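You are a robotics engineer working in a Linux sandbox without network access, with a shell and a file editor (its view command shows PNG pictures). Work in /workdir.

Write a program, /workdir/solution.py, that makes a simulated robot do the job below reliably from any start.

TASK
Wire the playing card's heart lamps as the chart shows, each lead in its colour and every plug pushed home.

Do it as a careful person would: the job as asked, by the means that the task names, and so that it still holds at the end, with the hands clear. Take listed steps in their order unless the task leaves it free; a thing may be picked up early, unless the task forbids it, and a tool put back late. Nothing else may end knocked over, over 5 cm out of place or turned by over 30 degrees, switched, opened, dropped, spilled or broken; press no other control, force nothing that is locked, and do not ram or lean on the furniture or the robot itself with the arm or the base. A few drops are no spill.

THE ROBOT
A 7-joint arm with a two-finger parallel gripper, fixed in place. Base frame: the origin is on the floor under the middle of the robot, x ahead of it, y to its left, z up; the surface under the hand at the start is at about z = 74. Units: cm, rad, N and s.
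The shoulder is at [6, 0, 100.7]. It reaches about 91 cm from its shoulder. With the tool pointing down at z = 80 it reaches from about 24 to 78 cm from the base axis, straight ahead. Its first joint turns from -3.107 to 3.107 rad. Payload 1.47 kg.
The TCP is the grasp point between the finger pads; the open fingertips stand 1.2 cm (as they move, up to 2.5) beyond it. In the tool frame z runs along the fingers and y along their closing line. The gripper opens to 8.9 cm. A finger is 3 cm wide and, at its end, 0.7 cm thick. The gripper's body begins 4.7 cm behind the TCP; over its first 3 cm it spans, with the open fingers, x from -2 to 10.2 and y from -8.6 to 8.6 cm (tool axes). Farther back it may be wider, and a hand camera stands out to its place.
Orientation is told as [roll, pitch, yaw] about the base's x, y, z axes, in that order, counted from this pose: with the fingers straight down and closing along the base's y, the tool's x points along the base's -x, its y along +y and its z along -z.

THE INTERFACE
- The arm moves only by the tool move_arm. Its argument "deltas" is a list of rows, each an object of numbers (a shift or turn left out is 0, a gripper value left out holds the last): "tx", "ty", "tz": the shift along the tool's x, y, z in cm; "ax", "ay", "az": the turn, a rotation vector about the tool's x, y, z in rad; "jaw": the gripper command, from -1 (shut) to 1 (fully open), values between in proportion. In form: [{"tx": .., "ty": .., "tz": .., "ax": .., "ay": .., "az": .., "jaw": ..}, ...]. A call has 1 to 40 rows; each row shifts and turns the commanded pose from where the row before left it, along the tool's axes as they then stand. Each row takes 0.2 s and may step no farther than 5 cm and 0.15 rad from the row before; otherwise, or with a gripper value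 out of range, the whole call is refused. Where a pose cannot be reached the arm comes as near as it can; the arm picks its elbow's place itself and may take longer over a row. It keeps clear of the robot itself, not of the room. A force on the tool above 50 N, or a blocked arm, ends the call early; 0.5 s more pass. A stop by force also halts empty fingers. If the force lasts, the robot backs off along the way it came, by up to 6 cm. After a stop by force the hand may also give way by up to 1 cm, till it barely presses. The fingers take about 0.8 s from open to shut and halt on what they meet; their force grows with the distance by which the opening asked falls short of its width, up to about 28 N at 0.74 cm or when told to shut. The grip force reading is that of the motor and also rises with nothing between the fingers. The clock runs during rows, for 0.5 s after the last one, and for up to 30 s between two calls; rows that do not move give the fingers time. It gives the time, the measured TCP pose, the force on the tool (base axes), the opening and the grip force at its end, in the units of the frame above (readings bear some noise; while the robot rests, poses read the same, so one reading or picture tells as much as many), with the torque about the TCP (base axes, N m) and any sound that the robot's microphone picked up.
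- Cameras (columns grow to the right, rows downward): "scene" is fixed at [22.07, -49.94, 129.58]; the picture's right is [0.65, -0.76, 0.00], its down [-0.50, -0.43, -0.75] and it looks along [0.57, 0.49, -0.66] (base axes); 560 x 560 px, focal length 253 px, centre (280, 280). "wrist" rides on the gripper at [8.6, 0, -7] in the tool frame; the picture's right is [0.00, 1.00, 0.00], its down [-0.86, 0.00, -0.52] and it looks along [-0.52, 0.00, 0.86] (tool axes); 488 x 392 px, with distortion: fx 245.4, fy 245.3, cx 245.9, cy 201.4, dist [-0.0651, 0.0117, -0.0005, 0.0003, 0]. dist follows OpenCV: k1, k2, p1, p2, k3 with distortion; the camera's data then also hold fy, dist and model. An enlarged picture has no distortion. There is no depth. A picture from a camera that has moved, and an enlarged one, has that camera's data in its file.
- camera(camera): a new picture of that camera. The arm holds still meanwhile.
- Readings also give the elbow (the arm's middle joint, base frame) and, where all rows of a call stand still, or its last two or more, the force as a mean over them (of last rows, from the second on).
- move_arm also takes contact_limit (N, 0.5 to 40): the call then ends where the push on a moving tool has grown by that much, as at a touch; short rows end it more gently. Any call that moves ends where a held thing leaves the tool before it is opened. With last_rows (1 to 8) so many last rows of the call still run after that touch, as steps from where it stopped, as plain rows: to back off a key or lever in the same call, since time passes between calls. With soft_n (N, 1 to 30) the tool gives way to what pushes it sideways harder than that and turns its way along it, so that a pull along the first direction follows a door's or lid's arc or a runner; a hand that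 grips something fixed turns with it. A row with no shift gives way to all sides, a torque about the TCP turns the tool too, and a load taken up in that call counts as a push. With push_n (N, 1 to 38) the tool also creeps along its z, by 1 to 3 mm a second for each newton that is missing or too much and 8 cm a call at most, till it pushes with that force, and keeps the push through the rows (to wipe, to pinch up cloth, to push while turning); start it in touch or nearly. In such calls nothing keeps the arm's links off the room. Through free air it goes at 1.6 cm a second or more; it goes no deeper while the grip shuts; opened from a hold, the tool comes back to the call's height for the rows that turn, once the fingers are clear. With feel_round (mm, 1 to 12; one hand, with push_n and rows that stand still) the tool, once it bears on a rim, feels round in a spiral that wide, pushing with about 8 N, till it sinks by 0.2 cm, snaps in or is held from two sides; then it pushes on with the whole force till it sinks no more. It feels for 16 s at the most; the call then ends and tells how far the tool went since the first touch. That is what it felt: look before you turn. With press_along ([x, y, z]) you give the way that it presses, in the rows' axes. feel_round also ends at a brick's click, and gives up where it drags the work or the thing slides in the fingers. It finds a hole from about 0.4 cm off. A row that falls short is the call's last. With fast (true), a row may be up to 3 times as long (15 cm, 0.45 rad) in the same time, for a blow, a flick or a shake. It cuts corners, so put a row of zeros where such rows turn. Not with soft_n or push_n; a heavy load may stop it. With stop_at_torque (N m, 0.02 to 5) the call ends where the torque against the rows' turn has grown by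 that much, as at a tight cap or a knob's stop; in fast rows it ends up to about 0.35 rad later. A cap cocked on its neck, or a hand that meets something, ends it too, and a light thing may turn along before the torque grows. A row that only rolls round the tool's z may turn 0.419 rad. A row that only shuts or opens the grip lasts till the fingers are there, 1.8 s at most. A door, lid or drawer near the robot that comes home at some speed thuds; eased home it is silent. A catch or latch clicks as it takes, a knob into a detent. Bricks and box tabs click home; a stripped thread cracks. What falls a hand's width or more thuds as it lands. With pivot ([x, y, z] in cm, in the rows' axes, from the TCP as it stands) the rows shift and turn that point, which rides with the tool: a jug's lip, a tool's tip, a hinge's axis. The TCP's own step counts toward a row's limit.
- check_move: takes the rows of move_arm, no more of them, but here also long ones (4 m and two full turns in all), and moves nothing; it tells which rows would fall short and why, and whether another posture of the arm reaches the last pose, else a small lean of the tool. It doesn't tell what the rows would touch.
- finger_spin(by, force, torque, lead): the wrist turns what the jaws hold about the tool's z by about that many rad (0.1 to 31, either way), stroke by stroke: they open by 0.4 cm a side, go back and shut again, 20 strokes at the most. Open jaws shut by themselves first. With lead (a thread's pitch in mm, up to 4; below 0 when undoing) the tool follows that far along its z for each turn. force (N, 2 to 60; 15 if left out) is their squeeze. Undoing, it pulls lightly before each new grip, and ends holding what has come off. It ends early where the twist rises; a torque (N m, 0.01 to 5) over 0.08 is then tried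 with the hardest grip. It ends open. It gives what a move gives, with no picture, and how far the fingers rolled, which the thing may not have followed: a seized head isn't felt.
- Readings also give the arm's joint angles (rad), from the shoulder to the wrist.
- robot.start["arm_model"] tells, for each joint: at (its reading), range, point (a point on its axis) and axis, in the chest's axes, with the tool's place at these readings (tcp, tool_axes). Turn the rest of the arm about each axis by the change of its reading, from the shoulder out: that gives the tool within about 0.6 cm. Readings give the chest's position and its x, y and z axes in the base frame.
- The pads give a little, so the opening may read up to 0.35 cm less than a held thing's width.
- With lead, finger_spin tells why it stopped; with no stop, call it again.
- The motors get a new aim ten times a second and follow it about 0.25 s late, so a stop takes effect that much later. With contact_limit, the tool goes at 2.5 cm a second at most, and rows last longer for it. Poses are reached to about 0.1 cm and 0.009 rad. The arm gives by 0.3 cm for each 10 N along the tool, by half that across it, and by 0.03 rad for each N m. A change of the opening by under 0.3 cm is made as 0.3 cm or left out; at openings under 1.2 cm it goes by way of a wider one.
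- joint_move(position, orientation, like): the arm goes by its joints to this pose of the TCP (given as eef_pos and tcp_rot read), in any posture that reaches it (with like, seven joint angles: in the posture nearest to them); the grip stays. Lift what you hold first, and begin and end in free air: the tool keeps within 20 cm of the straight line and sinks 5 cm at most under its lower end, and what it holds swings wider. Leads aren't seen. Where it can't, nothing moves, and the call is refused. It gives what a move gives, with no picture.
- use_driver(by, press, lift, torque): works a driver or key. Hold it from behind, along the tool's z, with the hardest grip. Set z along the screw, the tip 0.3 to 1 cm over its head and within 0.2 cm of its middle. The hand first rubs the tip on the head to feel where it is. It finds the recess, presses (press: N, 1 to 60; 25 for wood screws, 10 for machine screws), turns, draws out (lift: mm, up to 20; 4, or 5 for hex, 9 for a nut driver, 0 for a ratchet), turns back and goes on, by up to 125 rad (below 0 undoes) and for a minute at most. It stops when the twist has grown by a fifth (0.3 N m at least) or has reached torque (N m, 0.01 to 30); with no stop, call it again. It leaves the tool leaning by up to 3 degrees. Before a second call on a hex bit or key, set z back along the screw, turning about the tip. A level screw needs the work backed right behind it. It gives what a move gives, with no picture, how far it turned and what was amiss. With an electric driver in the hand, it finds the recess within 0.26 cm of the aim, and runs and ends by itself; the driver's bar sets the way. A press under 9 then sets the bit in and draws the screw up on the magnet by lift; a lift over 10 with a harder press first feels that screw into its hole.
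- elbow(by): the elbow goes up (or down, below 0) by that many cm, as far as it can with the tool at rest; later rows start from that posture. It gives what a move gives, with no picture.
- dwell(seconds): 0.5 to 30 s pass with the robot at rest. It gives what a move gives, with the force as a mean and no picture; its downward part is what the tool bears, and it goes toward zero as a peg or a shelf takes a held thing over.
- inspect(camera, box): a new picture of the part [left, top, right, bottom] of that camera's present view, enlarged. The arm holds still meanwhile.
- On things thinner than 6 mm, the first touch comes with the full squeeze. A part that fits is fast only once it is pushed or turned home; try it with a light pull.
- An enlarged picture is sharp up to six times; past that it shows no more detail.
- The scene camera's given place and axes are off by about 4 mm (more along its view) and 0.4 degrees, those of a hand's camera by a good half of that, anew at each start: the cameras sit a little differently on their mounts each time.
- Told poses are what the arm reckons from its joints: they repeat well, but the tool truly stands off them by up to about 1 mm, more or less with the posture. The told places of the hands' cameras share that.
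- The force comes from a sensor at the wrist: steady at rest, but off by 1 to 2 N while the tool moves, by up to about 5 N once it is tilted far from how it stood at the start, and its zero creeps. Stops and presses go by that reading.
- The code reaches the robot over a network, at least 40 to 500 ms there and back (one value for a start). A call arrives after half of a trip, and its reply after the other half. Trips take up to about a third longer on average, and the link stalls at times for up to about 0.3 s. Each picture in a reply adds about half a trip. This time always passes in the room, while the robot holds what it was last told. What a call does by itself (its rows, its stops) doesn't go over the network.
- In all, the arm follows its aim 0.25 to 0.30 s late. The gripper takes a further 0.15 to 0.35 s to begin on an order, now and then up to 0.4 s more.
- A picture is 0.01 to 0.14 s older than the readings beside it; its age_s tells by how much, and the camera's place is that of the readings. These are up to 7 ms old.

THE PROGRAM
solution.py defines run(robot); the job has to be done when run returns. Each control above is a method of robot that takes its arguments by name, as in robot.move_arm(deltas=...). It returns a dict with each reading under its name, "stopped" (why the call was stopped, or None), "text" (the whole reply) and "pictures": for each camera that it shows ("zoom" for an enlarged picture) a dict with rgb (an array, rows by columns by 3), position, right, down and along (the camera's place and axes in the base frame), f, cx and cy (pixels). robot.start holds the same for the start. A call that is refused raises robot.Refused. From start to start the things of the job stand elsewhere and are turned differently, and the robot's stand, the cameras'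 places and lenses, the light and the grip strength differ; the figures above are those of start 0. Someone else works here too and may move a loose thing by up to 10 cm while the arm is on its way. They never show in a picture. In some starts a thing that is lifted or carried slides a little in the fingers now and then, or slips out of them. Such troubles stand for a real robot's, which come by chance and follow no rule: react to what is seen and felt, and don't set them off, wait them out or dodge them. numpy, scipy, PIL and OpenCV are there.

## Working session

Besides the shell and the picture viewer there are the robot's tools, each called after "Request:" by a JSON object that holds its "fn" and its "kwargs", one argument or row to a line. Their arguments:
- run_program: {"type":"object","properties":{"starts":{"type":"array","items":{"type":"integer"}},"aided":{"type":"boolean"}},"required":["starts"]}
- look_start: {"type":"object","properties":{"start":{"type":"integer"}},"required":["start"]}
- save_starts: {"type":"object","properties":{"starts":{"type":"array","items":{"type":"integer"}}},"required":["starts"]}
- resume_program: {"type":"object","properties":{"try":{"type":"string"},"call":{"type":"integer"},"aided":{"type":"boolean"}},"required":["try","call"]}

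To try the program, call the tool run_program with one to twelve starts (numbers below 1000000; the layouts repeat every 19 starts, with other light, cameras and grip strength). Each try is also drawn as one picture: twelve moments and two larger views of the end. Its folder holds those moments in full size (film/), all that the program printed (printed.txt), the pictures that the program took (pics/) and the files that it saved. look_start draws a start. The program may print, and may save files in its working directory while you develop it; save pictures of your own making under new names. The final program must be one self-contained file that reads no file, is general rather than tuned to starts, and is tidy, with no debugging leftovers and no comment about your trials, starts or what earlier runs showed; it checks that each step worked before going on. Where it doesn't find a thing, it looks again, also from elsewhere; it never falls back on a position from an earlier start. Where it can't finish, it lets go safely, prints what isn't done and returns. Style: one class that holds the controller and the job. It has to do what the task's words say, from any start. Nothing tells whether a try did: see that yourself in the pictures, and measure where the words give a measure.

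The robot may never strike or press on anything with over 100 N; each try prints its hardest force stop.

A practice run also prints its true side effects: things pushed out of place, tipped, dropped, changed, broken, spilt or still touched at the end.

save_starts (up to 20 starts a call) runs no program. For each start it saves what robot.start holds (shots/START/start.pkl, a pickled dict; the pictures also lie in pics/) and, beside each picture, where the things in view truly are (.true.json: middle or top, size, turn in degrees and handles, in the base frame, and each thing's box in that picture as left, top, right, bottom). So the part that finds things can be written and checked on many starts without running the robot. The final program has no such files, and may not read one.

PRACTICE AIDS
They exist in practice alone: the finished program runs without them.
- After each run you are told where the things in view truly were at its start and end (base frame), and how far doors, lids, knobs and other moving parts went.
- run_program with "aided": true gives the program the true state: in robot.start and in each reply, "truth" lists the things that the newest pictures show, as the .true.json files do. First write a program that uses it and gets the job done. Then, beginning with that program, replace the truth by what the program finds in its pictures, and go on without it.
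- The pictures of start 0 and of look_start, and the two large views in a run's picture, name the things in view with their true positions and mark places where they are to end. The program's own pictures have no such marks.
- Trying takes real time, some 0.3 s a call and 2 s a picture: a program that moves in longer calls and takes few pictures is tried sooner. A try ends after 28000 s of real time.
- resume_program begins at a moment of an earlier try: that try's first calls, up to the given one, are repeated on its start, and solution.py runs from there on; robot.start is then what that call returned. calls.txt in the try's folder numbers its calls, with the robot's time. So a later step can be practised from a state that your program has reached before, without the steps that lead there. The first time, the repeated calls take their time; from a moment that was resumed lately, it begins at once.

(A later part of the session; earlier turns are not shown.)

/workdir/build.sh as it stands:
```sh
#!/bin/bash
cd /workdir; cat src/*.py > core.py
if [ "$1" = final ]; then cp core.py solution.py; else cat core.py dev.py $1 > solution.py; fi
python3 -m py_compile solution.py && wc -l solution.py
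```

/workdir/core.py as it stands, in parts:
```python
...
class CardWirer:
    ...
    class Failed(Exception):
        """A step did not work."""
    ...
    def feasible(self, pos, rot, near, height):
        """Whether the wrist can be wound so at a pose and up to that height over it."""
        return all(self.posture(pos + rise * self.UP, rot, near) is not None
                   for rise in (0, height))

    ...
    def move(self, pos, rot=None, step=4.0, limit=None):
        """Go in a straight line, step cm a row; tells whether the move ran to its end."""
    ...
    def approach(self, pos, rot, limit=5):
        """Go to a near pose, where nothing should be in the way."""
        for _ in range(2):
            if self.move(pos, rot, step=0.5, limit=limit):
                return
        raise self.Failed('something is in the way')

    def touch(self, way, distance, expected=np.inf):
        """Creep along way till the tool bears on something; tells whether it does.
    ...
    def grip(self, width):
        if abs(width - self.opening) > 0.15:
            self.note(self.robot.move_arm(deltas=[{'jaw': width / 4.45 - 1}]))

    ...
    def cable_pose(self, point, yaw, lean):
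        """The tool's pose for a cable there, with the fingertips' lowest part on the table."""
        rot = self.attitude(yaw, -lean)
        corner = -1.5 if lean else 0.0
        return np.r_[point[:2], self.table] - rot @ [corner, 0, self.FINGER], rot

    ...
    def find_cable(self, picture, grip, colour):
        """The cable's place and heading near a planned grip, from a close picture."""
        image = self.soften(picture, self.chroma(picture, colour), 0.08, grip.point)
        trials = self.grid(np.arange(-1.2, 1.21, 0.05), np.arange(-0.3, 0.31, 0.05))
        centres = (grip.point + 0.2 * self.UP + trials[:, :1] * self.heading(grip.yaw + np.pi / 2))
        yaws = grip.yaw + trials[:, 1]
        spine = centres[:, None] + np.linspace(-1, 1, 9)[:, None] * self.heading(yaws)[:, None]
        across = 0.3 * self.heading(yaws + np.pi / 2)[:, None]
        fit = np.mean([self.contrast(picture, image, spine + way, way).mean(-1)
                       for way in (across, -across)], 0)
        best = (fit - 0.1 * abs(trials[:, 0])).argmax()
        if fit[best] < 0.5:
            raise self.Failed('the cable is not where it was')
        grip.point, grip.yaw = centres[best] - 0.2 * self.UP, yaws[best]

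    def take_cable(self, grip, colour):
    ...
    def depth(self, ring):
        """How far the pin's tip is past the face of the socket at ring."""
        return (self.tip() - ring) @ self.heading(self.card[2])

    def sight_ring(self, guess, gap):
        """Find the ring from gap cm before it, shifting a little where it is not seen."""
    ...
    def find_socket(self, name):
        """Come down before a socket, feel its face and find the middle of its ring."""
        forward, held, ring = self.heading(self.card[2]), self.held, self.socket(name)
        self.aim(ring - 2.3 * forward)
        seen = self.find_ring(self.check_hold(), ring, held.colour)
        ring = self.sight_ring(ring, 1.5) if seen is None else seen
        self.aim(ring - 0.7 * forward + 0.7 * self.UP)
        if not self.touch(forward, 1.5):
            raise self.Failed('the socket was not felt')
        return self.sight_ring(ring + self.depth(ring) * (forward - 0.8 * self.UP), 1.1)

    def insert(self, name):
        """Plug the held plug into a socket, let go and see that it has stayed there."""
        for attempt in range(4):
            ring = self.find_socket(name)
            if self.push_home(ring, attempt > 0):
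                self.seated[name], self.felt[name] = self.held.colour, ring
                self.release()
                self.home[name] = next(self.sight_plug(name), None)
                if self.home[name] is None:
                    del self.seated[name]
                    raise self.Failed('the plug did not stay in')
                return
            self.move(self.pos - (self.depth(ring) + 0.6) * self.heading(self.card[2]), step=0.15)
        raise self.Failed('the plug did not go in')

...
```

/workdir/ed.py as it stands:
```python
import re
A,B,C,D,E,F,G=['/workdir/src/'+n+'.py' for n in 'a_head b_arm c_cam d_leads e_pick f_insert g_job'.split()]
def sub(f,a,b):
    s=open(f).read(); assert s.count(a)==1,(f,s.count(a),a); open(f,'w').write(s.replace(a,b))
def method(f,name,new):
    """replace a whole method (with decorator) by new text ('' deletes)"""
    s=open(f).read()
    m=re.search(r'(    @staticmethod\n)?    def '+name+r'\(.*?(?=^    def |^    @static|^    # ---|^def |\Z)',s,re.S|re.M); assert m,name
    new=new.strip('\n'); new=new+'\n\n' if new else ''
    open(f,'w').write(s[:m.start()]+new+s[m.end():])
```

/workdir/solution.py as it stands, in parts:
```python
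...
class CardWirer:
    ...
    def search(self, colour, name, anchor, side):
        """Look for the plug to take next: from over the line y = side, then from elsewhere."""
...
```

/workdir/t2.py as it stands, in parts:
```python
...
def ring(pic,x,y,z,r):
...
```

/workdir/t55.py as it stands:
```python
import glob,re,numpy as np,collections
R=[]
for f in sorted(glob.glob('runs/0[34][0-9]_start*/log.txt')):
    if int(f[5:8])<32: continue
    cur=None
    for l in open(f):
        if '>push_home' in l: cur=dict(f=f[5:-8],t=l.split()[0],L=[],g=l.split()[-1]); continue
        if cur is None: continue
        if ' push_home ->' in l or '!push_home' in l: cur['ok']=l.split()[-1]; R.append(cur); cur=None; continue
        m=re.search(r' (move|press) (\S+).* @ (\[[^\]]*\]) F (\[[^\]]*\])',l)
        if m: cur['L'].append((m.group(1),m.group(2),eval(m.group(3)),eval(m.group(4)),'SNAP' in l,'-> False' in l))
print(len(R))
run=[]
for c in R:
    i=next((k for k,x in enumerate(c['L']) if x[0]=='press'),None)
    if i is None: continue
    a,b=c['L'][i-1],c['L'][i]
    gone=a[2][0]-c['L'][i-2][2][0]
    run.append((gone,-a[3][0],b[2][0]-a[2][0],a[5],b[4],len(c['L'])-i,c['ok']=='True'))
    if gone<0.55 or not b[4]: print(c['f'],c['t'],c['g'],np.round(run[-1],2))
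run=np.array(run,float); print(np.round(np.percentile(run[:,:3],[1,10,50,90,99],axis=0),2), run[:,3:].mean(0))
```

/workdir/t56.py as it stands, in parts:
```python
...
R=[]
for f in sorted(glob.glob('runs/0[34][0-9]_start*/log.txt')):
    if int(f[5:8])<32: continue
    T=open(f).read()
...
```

```bash
cd /workdir && cat > e46.py <<'EOF'
from ed import *
sub(E,'''        """The cable's place and heading near a planned grip, from a close picture."""
''','''        """Set a planned grip on its cable by a close picture; it turns only if the arm can."""
''')
sub(E,'''        grip.point, grip.yaw = centres[best] - 0.2 * self.UP, yaws[best]
''','''        grip.point = centres[best] - 0.2 * self.UP
        if self.feasible(*self.cable_pose(grip.point, yaws[best], grip.lean), 0, 1.5):
            grip.yaw = yaws[best]
''')
sub(B,'''            if self.move(pos, rot, step=0.5, limit=limit):
                return
''','''            if self.move(pos, rot, step=0.5, limit=limit):
                if np.linalg.norm(self.pos - pos) > 1:
                    raise self.Failed('a move fell short')
                return
''')
sub(F,'''        """Come down before a socket, feel its face and find the middle of its ring."""
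''','''        """Come down before a socket, feel its face and find the middle of its ring.

        The ring's height is kept near what the felt table gives, which is surer than the camera.
        """
''')
sub(F,'''        return self.sight_ring(ring + self.depth(ring) * (forward - 0.8 * self.UP), 1.1)
''','''        ring = self.sight_ring(ring + self.depth(ring) * (forward - 0.8 * self.UP), 1.1)
        level = self.table + self.SOCKET_HEIGHT
        return np.r_[ring[:2], np.clip(ring[2], level - 0.04, level + 0.08)]
''')
EOF
python3 e46.py; awk 'length>100' src/*.py; grep -n "approach(" src/*.py; ./build.sh
```

```text
src/b_arm.py:113:    def approach(self, pos, rot, limit=5):
src/c_cam.py:172:        self.approach(spots[0] + self.UP * (self.FINGER + 1.5), rot)
src/e_pick.py:92:        self.approach(pos + 1.7 * self.UP, rot)
src/e_pick.py:95:        self.approach(pos + 1.4 * self.UP, rot)
src/e_pick.py:388:            self.approach(pos + height * self.UP, rot)
src/f_insert.py:55:        self.approach(tip - rot @ self.held.tip, rot)
src/f_insert.py:192:        self.approach(pos, rot)
1532 solution.py
```

```bash
cd /workdir && cat > e47.py <<'EOF'
from ed import *
sub(F,'''        """Come down before a socket, feel its face and find the middle of its ring.

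        The ring's height is kept near what the felt table gives, which is surer than the camera.
        """
''','''        """Come down before a socket, feel its face and find the middle of its ring."""
''')
sub(F,'''        ring = self.sight_ring(ring + self.depth(ring) * (forward - 0.8 * self.UP), 1.1)
        level = self.table + self.SOCKET_HEIGHT
        return np.r_[ring[:2], np.clip(ring[2], level - 0.04, level + 0.08)]
''','''        return self.sight_ring(ring + self.depth(ring) * (forward - 0.8 * self.UP), 1.1)
''')
sub(F,'''        """Plug the held plug into a socket, let go and see that it has stayed there."""
        for attempt in range(4):
            ring = self.find_socket(name)
''','''        """Plug the held plug into a socket, let go and see that it has stayed there.

        The socket's height is taken by turns from the felt table and from the camera alone.
        """
        level = self.table + self.SOCKET_HEIGHT
        for attempt in range(4):
            ring = self.find_socket(name)
            if attempt % 2 == 0:
                ring[2] = np.clip(ring[2], level - 0.04, level + 0.08)
''')
EOF
python3 e47.py; awk 'length>100' src/*.py; diff -r src src_044; ./build.sh
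```

```text
diff -r src/b_arm.py src_044/b_arm.py
117,118d116
<                 if np.linalg.norm(self.pos - pos) > 1:
<                     raise self.Failed('a move fell short')
diff -r src/e_pick.py src_044/e_pick.py
363c363
<         """Set a planned grip on its cable by a close picture; it turns only if the arm can."""
---
>         """The cable's place and heading near a planned grip, from a close picture."""
375,377c375
<         grip.point = centres[best] - 0.2 * self.UP
<         if self.feasible(*self.cable_pose(grip.point, yaws[best], grip.lean), 0, 1.5):
<             grip.yaw = yaws[best]
---
>         grip.point, grip.yaw = centres[best] - 0.2 * self.UP, yaws[best]
diff -r src/f_insert.py src_044/f_insert.py
121,125c121
<         """Plug the held plug into a socket, let go and see that it has stayed there.
< 
<         The socket's height is taken by turns from the felt table and from the camera alone.
<         """
<         level = self.table + self.SOCKET_HEIGHT
---
>         """Plug the held plug into a socket, let go and see that it has stayed there."""
128,129d123
<             if attempt % 2 == 0:
<                 ring[2] = np.clip(ring[2], level - 0.04, level + 0.08)
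1533 solution.py
```

Request:
{"fn": "run_program", "kwargs": {
  "starts": [100,67,36,96,76,98,99,101]
}}

```text
start 100: the program ran to its end; ended at 1124 s after 665 calls; force stops 0; side effects: none; picture: runs/053_start100/film.png
truly, at the start (base frame, cm): red lead middle [60.0, 26.0, 74.2]; red plug middle [71.3, 30.2, 74.6], turned -80.0 degrees; red plug middle [72.0, 25.8, 74.6], turned -80.0 degrees; blue lead middle [52.6, -39.6, 74.2]; blue plug middle [61.6, -31.3, 74.6], turned -57.0 degrees; blue plug middle [64.0, -35.0, 74.6], turned -57.0 degrees; green lead middle [65.8, -40.9, 74.3]; green plug middle [77.3, -34.8, 74.6], turned -70.0 degrees; green plug middle [77.1, -39.6, 74.6], turned -66.0 degrees; green lead middle [59.1, -47.3, 74.3]; green plug middle [70.9, -46.1, 74.6], turned -100.0 degrees; green plug middle [71.3, -51.0, 74.6], turned -97.0 degrees; green lead middle [56.6, 16.4, 74.2]; green plug middle [67.5, 20.1, 74.6], turned -67.0 degrees; green plug middle [69.2, 16.1, 74.6], turned -67.0 degrees; green lead middle [52.9, 35.6, 74.2]
truly, at the end (base frame, cm): red lead middle [55.5, 2.6, 76.6]; red plug middle [70.5, -3.4, 76.1], turned -90.0 degrees; red plug middle [55.0, -2.8, 76.0], turned -90.0 degrees; blue lead middle [55.0, -13.5, 76.5]; blue plug middle [55.2, -11.7, 76.0], turned -90.0 degrees; blue plug middle [70.7, -7.0, 76.0], turned -90.0 degrees; green lead middle [54.0, -26.1, 75.6]; green plug middle [55.2, -19.7, 76.0], turned -90.0 degrees; green plug middle [70.7, -23.3, 76.0], turned -90.0 degrees; green lead middle [59.6, -15.4, 77.2]; green plug middle [70.7, -19.7, 76.0], turned -90.0 degrees; green plug middle [70.7, -10.6, 76.0], turned -90.0 degrees; green lead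 middle [48.3, -6.8, 75.1]; green plug middle [55.2, -23.3, 76.0], turned -90.0 degrees; green plug middle [55.2, 9.3, 76.0], turned 90.0 degrees; green lead middle [54.9, 13.0, 75.7]
green lead: 2 OUT to 3 IN
green lead: 3 OUT to 4 IN
green lead: 2 IN to 1 OUT
red lead: battery to controller POWER
blue lead: button to controller BUTTON
green lead: 1 IN to controller OUT

start 67: the program ran to its end; ended at 1257 s after 685 calls; force stops 0; side effects: none; picture: runs/053_start67/film.png
truly, at the start (base frame, cm): red lead middle [71.9, 29.3, 74.3]; red plug middle [83.7, 27.7, 74.6], turned -103.0 degrees; blue lead middle [57.2, -31.7, 74.2]; blue plug middle [68.7, -34.7, 74.6], turned -102.0 degrees; green lead middle [71.6, -37.5, 74.2]; green lead middle [63.0, -53.2, 74.2]; green plug middle [73.2, -46.3, 74.6], turned -66.0 degrees; green plug middle [75.0, -50.4, 74.6], turned -66.0 degrees; green lead middle [49.2, 16.2, 74.2]; green plug middle [60.3, 20.4, 74.6], turned -72.0 degrees; green plug middle [61.7, 16.2, 74.6], turned -72.0 degrees; green lead middle [68.8, 36.9, 74.4]; green plug middle [80.2, 42.1, 74.6], turned -77.0 degrees; green plug middle [80.9, 37.8, 74.6], turned -78.0 degrees
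truly, at the end (base frame, cm): red lead middle [54.7, 1.9, 76.2]; red plug middle [70.5, -3.4, 76.1], turned -90.0 degrees; red plug middle [55.0, -2.8, 76.0], turned -90.0 degrees; blue lead middle [56.5, -16.2, 76.3]; blue plug middle [55.2, -11.7, 76.0], turned -89.0 degrees; blue plug middle [70.7, -7.0, 76.0], turned -89.0 degrees; green lead middle [53.3, -23.1, 76.1]; green plug middle [55.2, -19.7, 76.0], turned -90.0 degrees; green plug middle [70.7, -23.3, 76.0], turned -90.0 degrees; green lead middle [59.9, -15.1, 78.3]; green plug middle [70.7, -19.7, 76.0], turned -90.0 degrees; green plug middle [70.7, -10.6, 76.0], turned -90.0 degrees; green lead middle [49.2, -6.2, 74.9]; green plug middle [55.2, -23.2, 76.0], turned -91.0 degrees; green plug middle [55.2, 9.3, 76.0], turned -90.0 degrees; green lead middle [53.2, 7.2, 76.2]
green lead: 2 OUT to 3 IN
green lead: 3 OUT to 4 IN
green lead: 2 IN to 1 OUT
red lead: battery to controller POWER
blue lead: button to controller BUTTON
green lead: 1 IN to controller OUT

start 36: the program ran to its end; ended at 1488 s after 738 calls; force stops 0; side effects: none; picture: runs/053_start36/film.png
truly, at the start (base frame, cm): red lead middle [59.9, 26.4, 74.2]; blue lead middle [51.2, -29.4, 74.2]; blue plug middle [63.8, -30.0, 74.6], turned -122.0 degrees; blue plug middle [61.5, -33.7, 74.6], turned -122.0 degrees; green lead middle [67.1, -32.0, 74.5]; green plug middle [79.6, -32.4, 74.6], turned -128.0 degrees; green plug middle [76.9, -35.8, 74.6], turned -129.0 degrees; green lead middle [51.1, -49.1, 74.2]; green plug middle [63.3, -50.1, 74.6], turned -105.0 degrees; green plug middle [62.2, -54.3, 74.6], turned -105.0 degrees; green lead middle [59.4, 21.5, 74.3]; green plug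 middle [71.6, 18.7, 74.6], turned -107.0 degrees; green plug middle [70.1, 16.3, 74.6], turned -108.0 degrees; green lead middle [71.3, 38.3, 74.2]
truly, at the end (base frame, cm): red lead middle [55.6, 2.6, 76.5]; red plug middle [70.5, -3.4, 76.0], turned -90.0 degrees; red plug middle [55.0, -2.8, 76.0], turned -90.0 degrees; blue lead middle [56.3, -14.9, 76.7]; blue plug middle [55.2, -11.7, 76.0], turned -90.0 degrees; blue plug middle [70.7, -7.0, 76.0], turned -90.0 degrees; green lead middle [61.2, -17.2, 79.0]; green plug middle [70.7, -10.6, 76.0], turned -90.0 degrees; green plug middle [70.7, -19.7, 76.0], turned -90.0 degrees; green lead middle [55.7, -18.2, 79.2]; green plug middle [55.2, -19.7, 76.0], turned -90.0 degrees; green plug middle [70.7, -23.3, 76.0], turned -90.0 degrees; green lead middle [47.8, -6.5, 74.9]; green plug middle [55.2, -23.3, 76.0], turned -90.0 degrees; green plug middle [55.2, 9.3, 76.0], turned -90.0 degrees; green lead middle [54.7, 12.8, 75.6]
green lead: 2 OUT to 3 IN
green lead: 3 OUT to 4 IN
green lead: 2 IN to 1 OUT
red lead: battery to controller POWER
blue lead: button to controller BUTTON
green lead: 1 IN to controller OUT

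start 96: the program ran to its end; ended at 1823 s after 874 calls; force stops 0; side effects: none; picture: runs/053_start96/film.png
truly, at the start (base frame, cm): red lead middle [46.4, 28.2, 74.2]; red plug middle [58.3, 30.0, 74.6], turned -92.0 degrees; red plug middle [58.2, 25.6, 74.6], turned -92.0 degrees; blue lead middle [70.3, -28.2, 74.2]; blue plug middle [82.0, -23.9, 74.6], turned -91.0 degrees; blue plug middle [81.9, -28.2, 74.6], turned -91.0 degrees; green lead middle [52.6, -38.5, 74.2]; green plug middle [63.9, -33.6, 74.6], turned -77.0 degrees; green plug middle [64.9, -37.9, 74.6], turned -77.0 degrees; green lead middle [61.6, -56.1, 74.2]; green plug middle [70.9, -48.8, 74.6], turned -53.0 degrees; green plug middle [73.5, -52.3, 74.6], turned -53.0 degrees; green lead middle [54.2, 24.7, 74.3]; green plug middle [65.4, 24.6, 74.6], turned -84.0 degrees; green plug middle [65.9, 20.2, 74.6], turned -84.0 degrees; green lead middle [69.1, 25.0, 74.3]
truly, at the end (base frame, cm): red lead middle [55.4, 7.4, 76.6]; red plug middle [70.5, 1.6, 76.0], turned -90.0 degrees; red plug middle [55.0, 2.2, 76.0], turned -90.0 degrees; blue lead middle [54.6, -3.0, 76.4]; blue plug middle [55.2, -6.7, 76.0], turned -90.0 degrees; blue plug middle [70.7, -2.0, 76.0], turned -90.0 degrees; green lead middle [54.9, -21.8, 75.5]; green plug middle [55.2, -14.7, 76.0], turned -90.0 degrees; green plug middle [70.7, -18.3, 76.0], turned -90.0 degrees; green lead middle [59.7, -10.5, 76.9]; green plug middle [70.7, -14.7, 76.0], turned -90.0 degrees; green plug middle [70.7, -5.6, 76.0], turned -90.0 degrees; green lead middle [51.1, -1.1, 76.3]; green plug middle [55.2, -18.3, 76.0], turned -90.0 degrees; green plug middle [55.2, 14.3, 76.0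], turned 90.0 degrees; green lead middle [55.6, 16.5, 76.6]
green lead: 2 OUT to 3 IN
green lead: 3 OUT to 4 IN
green lead: 2 IN to 1 OUT
red lead: battery to controller POWER
blue lead: button to controller BUTTON
green lead: 1 IN to controller OUT

start 76: the program ran to its end; ended at 1284 s after 756 calls; force stops 0; side effects: none; picture: runs/053_start76/film.png
truly, at the start (base frame, cm): red lead middle [64.6, 31.9, 74.2]; red plug middle [76.5, 29.9, 74.6], turned -110.0 degrees; red plug middle [75.0, 25.8, 74.6], turned -110.0 degrees; blue lead middle [69.3, -31.5, 74.5]; blue plug middle [80.9, -35.0, 74.6], turned -119.0 degrees; blue plug middle [78.8, -38.9, 74.6], turned -119.0 degrees; green lead middle [50.8, -34.2, 74.3]; green plug middle [63.2, -33.7, 74.6], turned -102.0 degrees; green plug middle [62.4, -38.2, 74.6], turned -98.0 degrees; green lead middle [63.2, -39.9, 74.2]; green plug middle [74.1, -45.5, 74.6], turned -127.0 degrees; green plug middle [71.5, -49.0, 74.6], turned -127.0 degrees; green lead middle [52.3, 17.4, 74.2]; green plug middle [64.0, 19.6, 74.6], turned -82.0 degrees; green plug middle [64.7, 15.2, 74.6], turned -82.0 degrees; green lead middle [66.5, 42.3, 74.2]
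truly, at the end (base frame, cm): red lead middle [55.4, 2.5, 76.5]; red plug middle [70.4, -3.4, 76.1], turned -90.0 degrees; red plug middle [55.0, -2.8, 76.0], turned -90.0 degrees; blue lead middle [54.7, -13.2, 76.0]; blue plug middle [55.2, -11.7, 76.0], turned -90.0 degrees; blue plug middle [70.7, -7.0, 76.0], turned -90.0 degrees; green lead middle [54.5, -26.4, 75.6]; green plug middle [55.2, -19.7, 76.0], turned -90.0 degrees; green plug middle [70.7, -23.3, 76.0], turned -90.0 degrees; green lead middle [59.4, -14.2, 77.1]; green plug middle [70.7, -10.6, 76.0], turned -90.0 degrees; green plug middle [70.7, -19.7, 76.0], turned -90.0 degrees; green lead middle [48.6, -6.3, 74.8]; green plug middle [55.2, -23.3, 76.0], turned -90.0 degrees; green plug middle [55.2, 9.3, 76.0], turned -90.0 degrees; green lead middle [54.8, 12.8, 75.6]
green lead: 2 OUT to 3 IN
green lead: 3 OUT to 4 IN
green lead: 2 IN to 1 OUT
red lead: battery to controller POWER
blue lead: button to controller BUTTON
green lead: 1 IN to controller OUT

start 98: the program ran to its end; ended at 1282 s after 667 calls; force stops 0; side effects: none; picture: runs/053_start98/film.png
truly, at the start (base frame, cm): red lead middle [66.8, 24.6, 74.2]; red plug middle [78.0, 25.1, 74.6], turned -83.0 degrees; red plug middle [78.6, 20.8, 74.6], turned -83.0 degrees; blue lead middle [70.8, -35.4, 74.2]; blue plug middle [82.9, -32.9, 74.6], turned -89.0 degrees; blue plug middle [83.0, -37.3, 74.6], turned -89.0 degrees; green lead middle [52.3, -37.1, 74.2]; green plug middle [63.6, -41.8, 74.6], turned -123.0 degrees; green plug middle [61.2, -45.5, 74.6], turned -123.0 degrees; green lead middle [61.5, -54.5, 74.2]; green plug middle [72.7, -49.3, 74.6], turned -75.0 degrees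; green plug middle [73.8, -53.6, 74.6], turned -75.0 degrees; green lead middle [47.7, 19.7, 74.2]; green plug middle [59.3, 23.5, 74.6], turned -82.0 degrees; green plug middle [60.0, 19.2, 74.6], turned -82.0 degrees; green lead middle [55.5, 44.3, 74.2]
truly, at the end (base frame, cm): red lead middle [55.8, 3.0, 76.5]; red plug middle [70.5, -3.4, 76.0], turned -90.0 degrees; red plug middle [55.0, -2.8, 76.0], turned -90.0 degrees; blue lead middle [55.1, -13.8, 76.3]; blue plug middle [55.2, -11.7, 76.0], turned -90.0 degrees; blue plug middle [70.7, -7.0, 76.0], turned -90.0 degrees; green lead middle [54.8, -26.6, 75.6]; green plug middle [55.2, -19.7, 76.0], turned -90.0 degrees; green plug middle [70.7, -23.3, 76.0], turned -90.0 degrees; green lead middle [59.6, -15.3, 77.4]; green plug middle [70.7, -19.7, 76.0], turned -90.0 degrees; green plug middle [70.7, -10.6, 76.0], turned -90.0 degrees; green lead middle [47.3, -7.0, 74.7]; green plug middle [55.2, 9.3, 76.0], turned -90.0 degrees; green plug middle [55.2, -23.3, 76.0], turned -90.0 degrees; green lead middle [54.8, 12.9, 75.6]
green lead: 2 OUT to 3 IN
green lead: 3 OUT to 4 IN
green lead: 2 IN to 1 OUT
red lead: battery to controller POWER
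blue lead: button to controller BUTTON
green lead: 1 IN to controller OUT

start 99: the program ran to its end; ended at 1253 s after 698 calls; force stops 0; side effects: none; picture: runs/053_start99/film.png
truly, at the start (base frame, cm): red lead middle [45.2, 36.9, 74.2]; red plug middle [56.8, 40.3, 74.6], turned -84.0 degrees; red plug middle [57.3, 35.9, 74.6], turned -84.0 degrees; blue lead middle [54.6, -20.4, 74.2]; blue plug middle [67.2, -19.9, 74.6], turned -110.0 degrees; blue plug middle [65.7, -24.0, 74.6], turned -110.0 degrees; green lead middle [69.5, -28.1, 74.3]; green plug middle [81.7, -27.1, 74.6], turned -93.0 degrees; green plug middle [81.5, -31.4, 74.6], turned -95.0 degrees; green lead middle [62.8, -31.3, 74.3]; green plug middle [73.4, -37.0, 74.6], turned -134.0 degrees; green plug middle [70.9, -40.9, 74.6], turned -128.0 degrees; green lead middle [60.7, 27.7, 74.2]; green lead middle [52.7, 45.9, 74.2]; green plug middle [64.8, 47.7, 74.6], turned -92.0 degrees; green plug middle [64.7, 43.3, 74.6], turned -92.0 degrees
truly, at the end (base frame, cm): red lead middle [54.6, 11.7, 76.3]; red plug middle [70.5, 6.6, 76.0], turned -90.0 degrees; red plug middle [55.0, 7.2, 76.0], turned -90.0 degrees; blue lead middle [58.9, -4.8, 78.7]; blue plug middle [70.7, 3.0, 76.0], turned 91.0 degrees; blue plug middle [55.2, -1.7, 76.0], turned -90.0 degrees; green lead middle [59.4, -6.5, 78.6]; green plug middle [70.7, -0.6, 76.0], turned -90.0 degrees; green plug middle [70.7, -9.7, 76.0], turned -90.0 degrees; green lead middle [58.4, -10.7, 79.9]; green plug middle [55.2, -9.7, 76.0], turned -90.0 degrees; green plug middle [70.7, -13.3, 76.0], turned -90.0 degrees; green lead middle [47.4, 3.2, 74.7]; green plug middle [55.2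, 19.3, 76.0], turned -90.0 degrees; green plug middle [55.2, -13.3, 76.0], turned -90.0 degrees; green lead middle [54.6, 22.7, 75.6]
green lead: 2 OUT to 3 IN
green lead: 3 OUT to 4 IN
green lead: 2 IN to 1 OUT
red lead: battery to controller POWER
blue lead: button to controller BUTTON
green lead: 1 IN to controller OUT

start 101: the program ran to its end; ended at 1286 s after 663 calls; force stops 0; side effects: none; picture: runs/053_start101/film.png
truly, at the start (base frame, cm): red lead middle [68.9, 35.8, 74.2]; red plug middle [80.0, 40.6, 74.6], turned -77.0 degrees; red plug middle [80.9, 36.3, 74.6], turned -77.0 degrees; blue lead middle [72.2, -30.7, 74.2]; blue plug middle [83.3, -25.4, 74.6], turned -75.0 degrees; blue plug middle [84.4, -29.7, 74.6], turned -75.0 degrees; green lead middle [67.0, -40.4, 74.2]; green plug middle [77.1, -33.9, 74.6], turned -68.0 degrees; green plug middle [78.8, -37.9, 74.6], turned -68.0 degrees; green lead middle [48.0, -35.2, 74.2]; green plug middle [59.9, -38.2, 74.6], turned -115.0 degrees; green lead middle [60.4, 35.2, 74.3]; green plug middle [72.7, 32.0, 74.6], turned -107.0 degrees; green plug middle [70.1, 28.7, 74.6], turned -108.0 degrees; green lead middle [50.9, 54.3, 74.2]
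truly, at the end (base frame, cm): red lead middle [54.6, 11.7, 76.3]; red plug middle [70.5, 6.6, 76.0], turned -90.0 degrees; red plug middle [55.0, 7.2, 76.0], turned -90.0 degrees; blue lead middle [55.7, -4.0, 76.5]; blue plug middle [55.2, -1.7, 76.0], turned -90.0 degrees; blue plug middle [70.7, 3.0, 76.0], turned -90.0 degrees; green lead middle [60.4, -6.4, 77.4]; green plug middle [70.7, -9.7, 76.0], turned -90.0 degrees; green plug middle [70.7, -0.6, 76.0], turned -90.0 degrees; green lead middle [54.7, -16.6, 75.6]; green plug middle [55.2, -9.7, 76.0], turned -90.0 degrees; green plug middle [70.7, -13.3, 76.0], turned -90.0 degrees; green lead middle [54.7, 22.8, 75.6]; green plug middle [70.7, 19.3, 76.0], turned -90.0 degrees; green plug middle [55.2, 15.7, 76.0], turned -90.0 degrees; green lead middle [47.3, 3.0, 74.7]
green lead: 2 OUT to 3 IN
green lead: 3 OUT to 4 IN
green lead: 2 IN to 1 OUT
red lead: battery to controller POWER
blue lead: button to controller BUTTON
green lead: 1 IN to controller OUT
```

```bash
cd /workdir && sed "s/<32: continue/!=53: continue/; s/0\[34\]\[0-9\]/0[345][0-9]/" t56.py > tmp/t56b.py && python3 tmp/t56b.py | head -8; sed "s/<32: continue/!=53: continue/; s/0\[34\]\[0-9\]/0[345][0-9]/" t55.py > tmp/t55b.py && python3 tmp/t55b.py | awk '$4!="" ' | grep -v "\[0.5\|\[0.4[5-9]" | tail -16; grep -h "stand_out ->" runs/053_start*/log.txt | awk '{print $NF}' | sort | uniq -c; grep -c ">drag" runs/053_start*/log.txt; grep -h "^[0-9]* *!" runs/053_start*/log.txt | cut -c1-100
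```

```text
053_start67   [-0.44 -0.22 -0.1  -0.24  0.1   0.17 -0.01]
053_start100  [-0.25 -0.23 -0.06 -0.19  0.23  0.   -0.05]
053_start36   [-0.17 -0.2  -0.   -0.18  0.16  0.   -0.02]
053_start76   [ 0.16  0.27  0.09 -0.12  0.1   0.08 -0.03]
053_start101  [ 0.42  0.29  0.38 -0.08  0.2   0.    0.  ]
053_start96   [-0.28 -0.02 -0.08 -0.07  0.26  0.   -0.03]
053_start99   [ 0.15  0.06  0.27 -0.07  0.21  0.15 -0.01]
053_start98   [ 0.21  0.14 -0.07 -0.06  0.21  0.   -0.02]
053_start100 198 False [0.65 4.5  0.6  0.   0.   3.   1.  ]
053_start67 834 False [0.22 0.7  0.96 1.   1.   2.   1.  ]
053_start67 941 False [0.4  0.7  1.28 1.   1.   2.   1.  ]
053_start76 367 False [0.73 0.2  0.42 1.   0.   3.   1.  ]
053_start76 883 False [0.44 4.4  0.87 0.   0.   3.   1.  ]
053_start96 290 False [0.67 4.5  0.67 0.   0.   3.   1.  ]
053_start98 404 False [0.68 2.2  0.59 1.   0.   3.   1.  ]
053_start99 968 False [0.28 0.8  0.1  1.   0.   1.   0.  ]
053_start99 985 True [0.33 0.3  1.7  1.   1.   3.   1.  ]
 [0.79 5.72 1.31]] [0.36082474 0.93814433 2.05154639 0.98969072]
     96 0.000
runs/053_start100/log.txt:7
runs/053_start101/log.txt:7
runs/053_start36/log.txt:7
runs/053_start67/log.txt:7
runs/053_start76/log.txt:9
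runs/053_start96/log.txt:14
runs/053_start98/log.txt:6
runs/053_start99/log.txt:6
```

```bash
cd /workdir && cp -r src src_053 && ./build.sh final && cp solution.py final_054.py && python3 - <<'EOF'
import re,ast
s=open('solution.py').read(); t=ast.parse(s)
c=[n for n in t.body if isinstance(n,ast.ClassDef)]; print([n.name for n in t.body if isinstance(n,(ast.ClassDef,ast.FunctionDef))])
for n in c[0].body:
    names=[n.name] if isinstance(n,(ast.FunctionDef,ast.ClassDef)) else [x.id for tg in getattr(n,'targets',[]) for x in ast.walk(tg) if isinstance(x,ast.Name)]
    for k in names:
        if not re.search(r'\.'+k+r'\b',s) and k!='__init__': print('unused',k)
print(re.findall(r'(?i)open\(|pickle|truth|debug|todo|earlier run',s), max(map(len,s.split('\n'))))
EOF
ls runs | sed 's/.*start//' | sort -n | uniq | tr '\n' ' '
```

```text
1476 solution.py
['CardWirer', 'run']
[] 100
0 1 2 3 4 5 6 7 8 9 10 11 12 13 14 15 16 17 18 19 20 21 22 23 24 25 26 27 28 29 30 31 32 33 34 35 36 37 38 39 40 41 42 43 44 45 46 47 48 49 50 51 52 53 54 55 56 57 58 59 60 61 62 63 64 65 66 67 68 69 70 71 72 73 74 75 76 77 78 79 80 81 82 83 84 85 86 87 88 89 90 91 92 93 94 95 96 97 98 99 100 101 115 119 134 
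```

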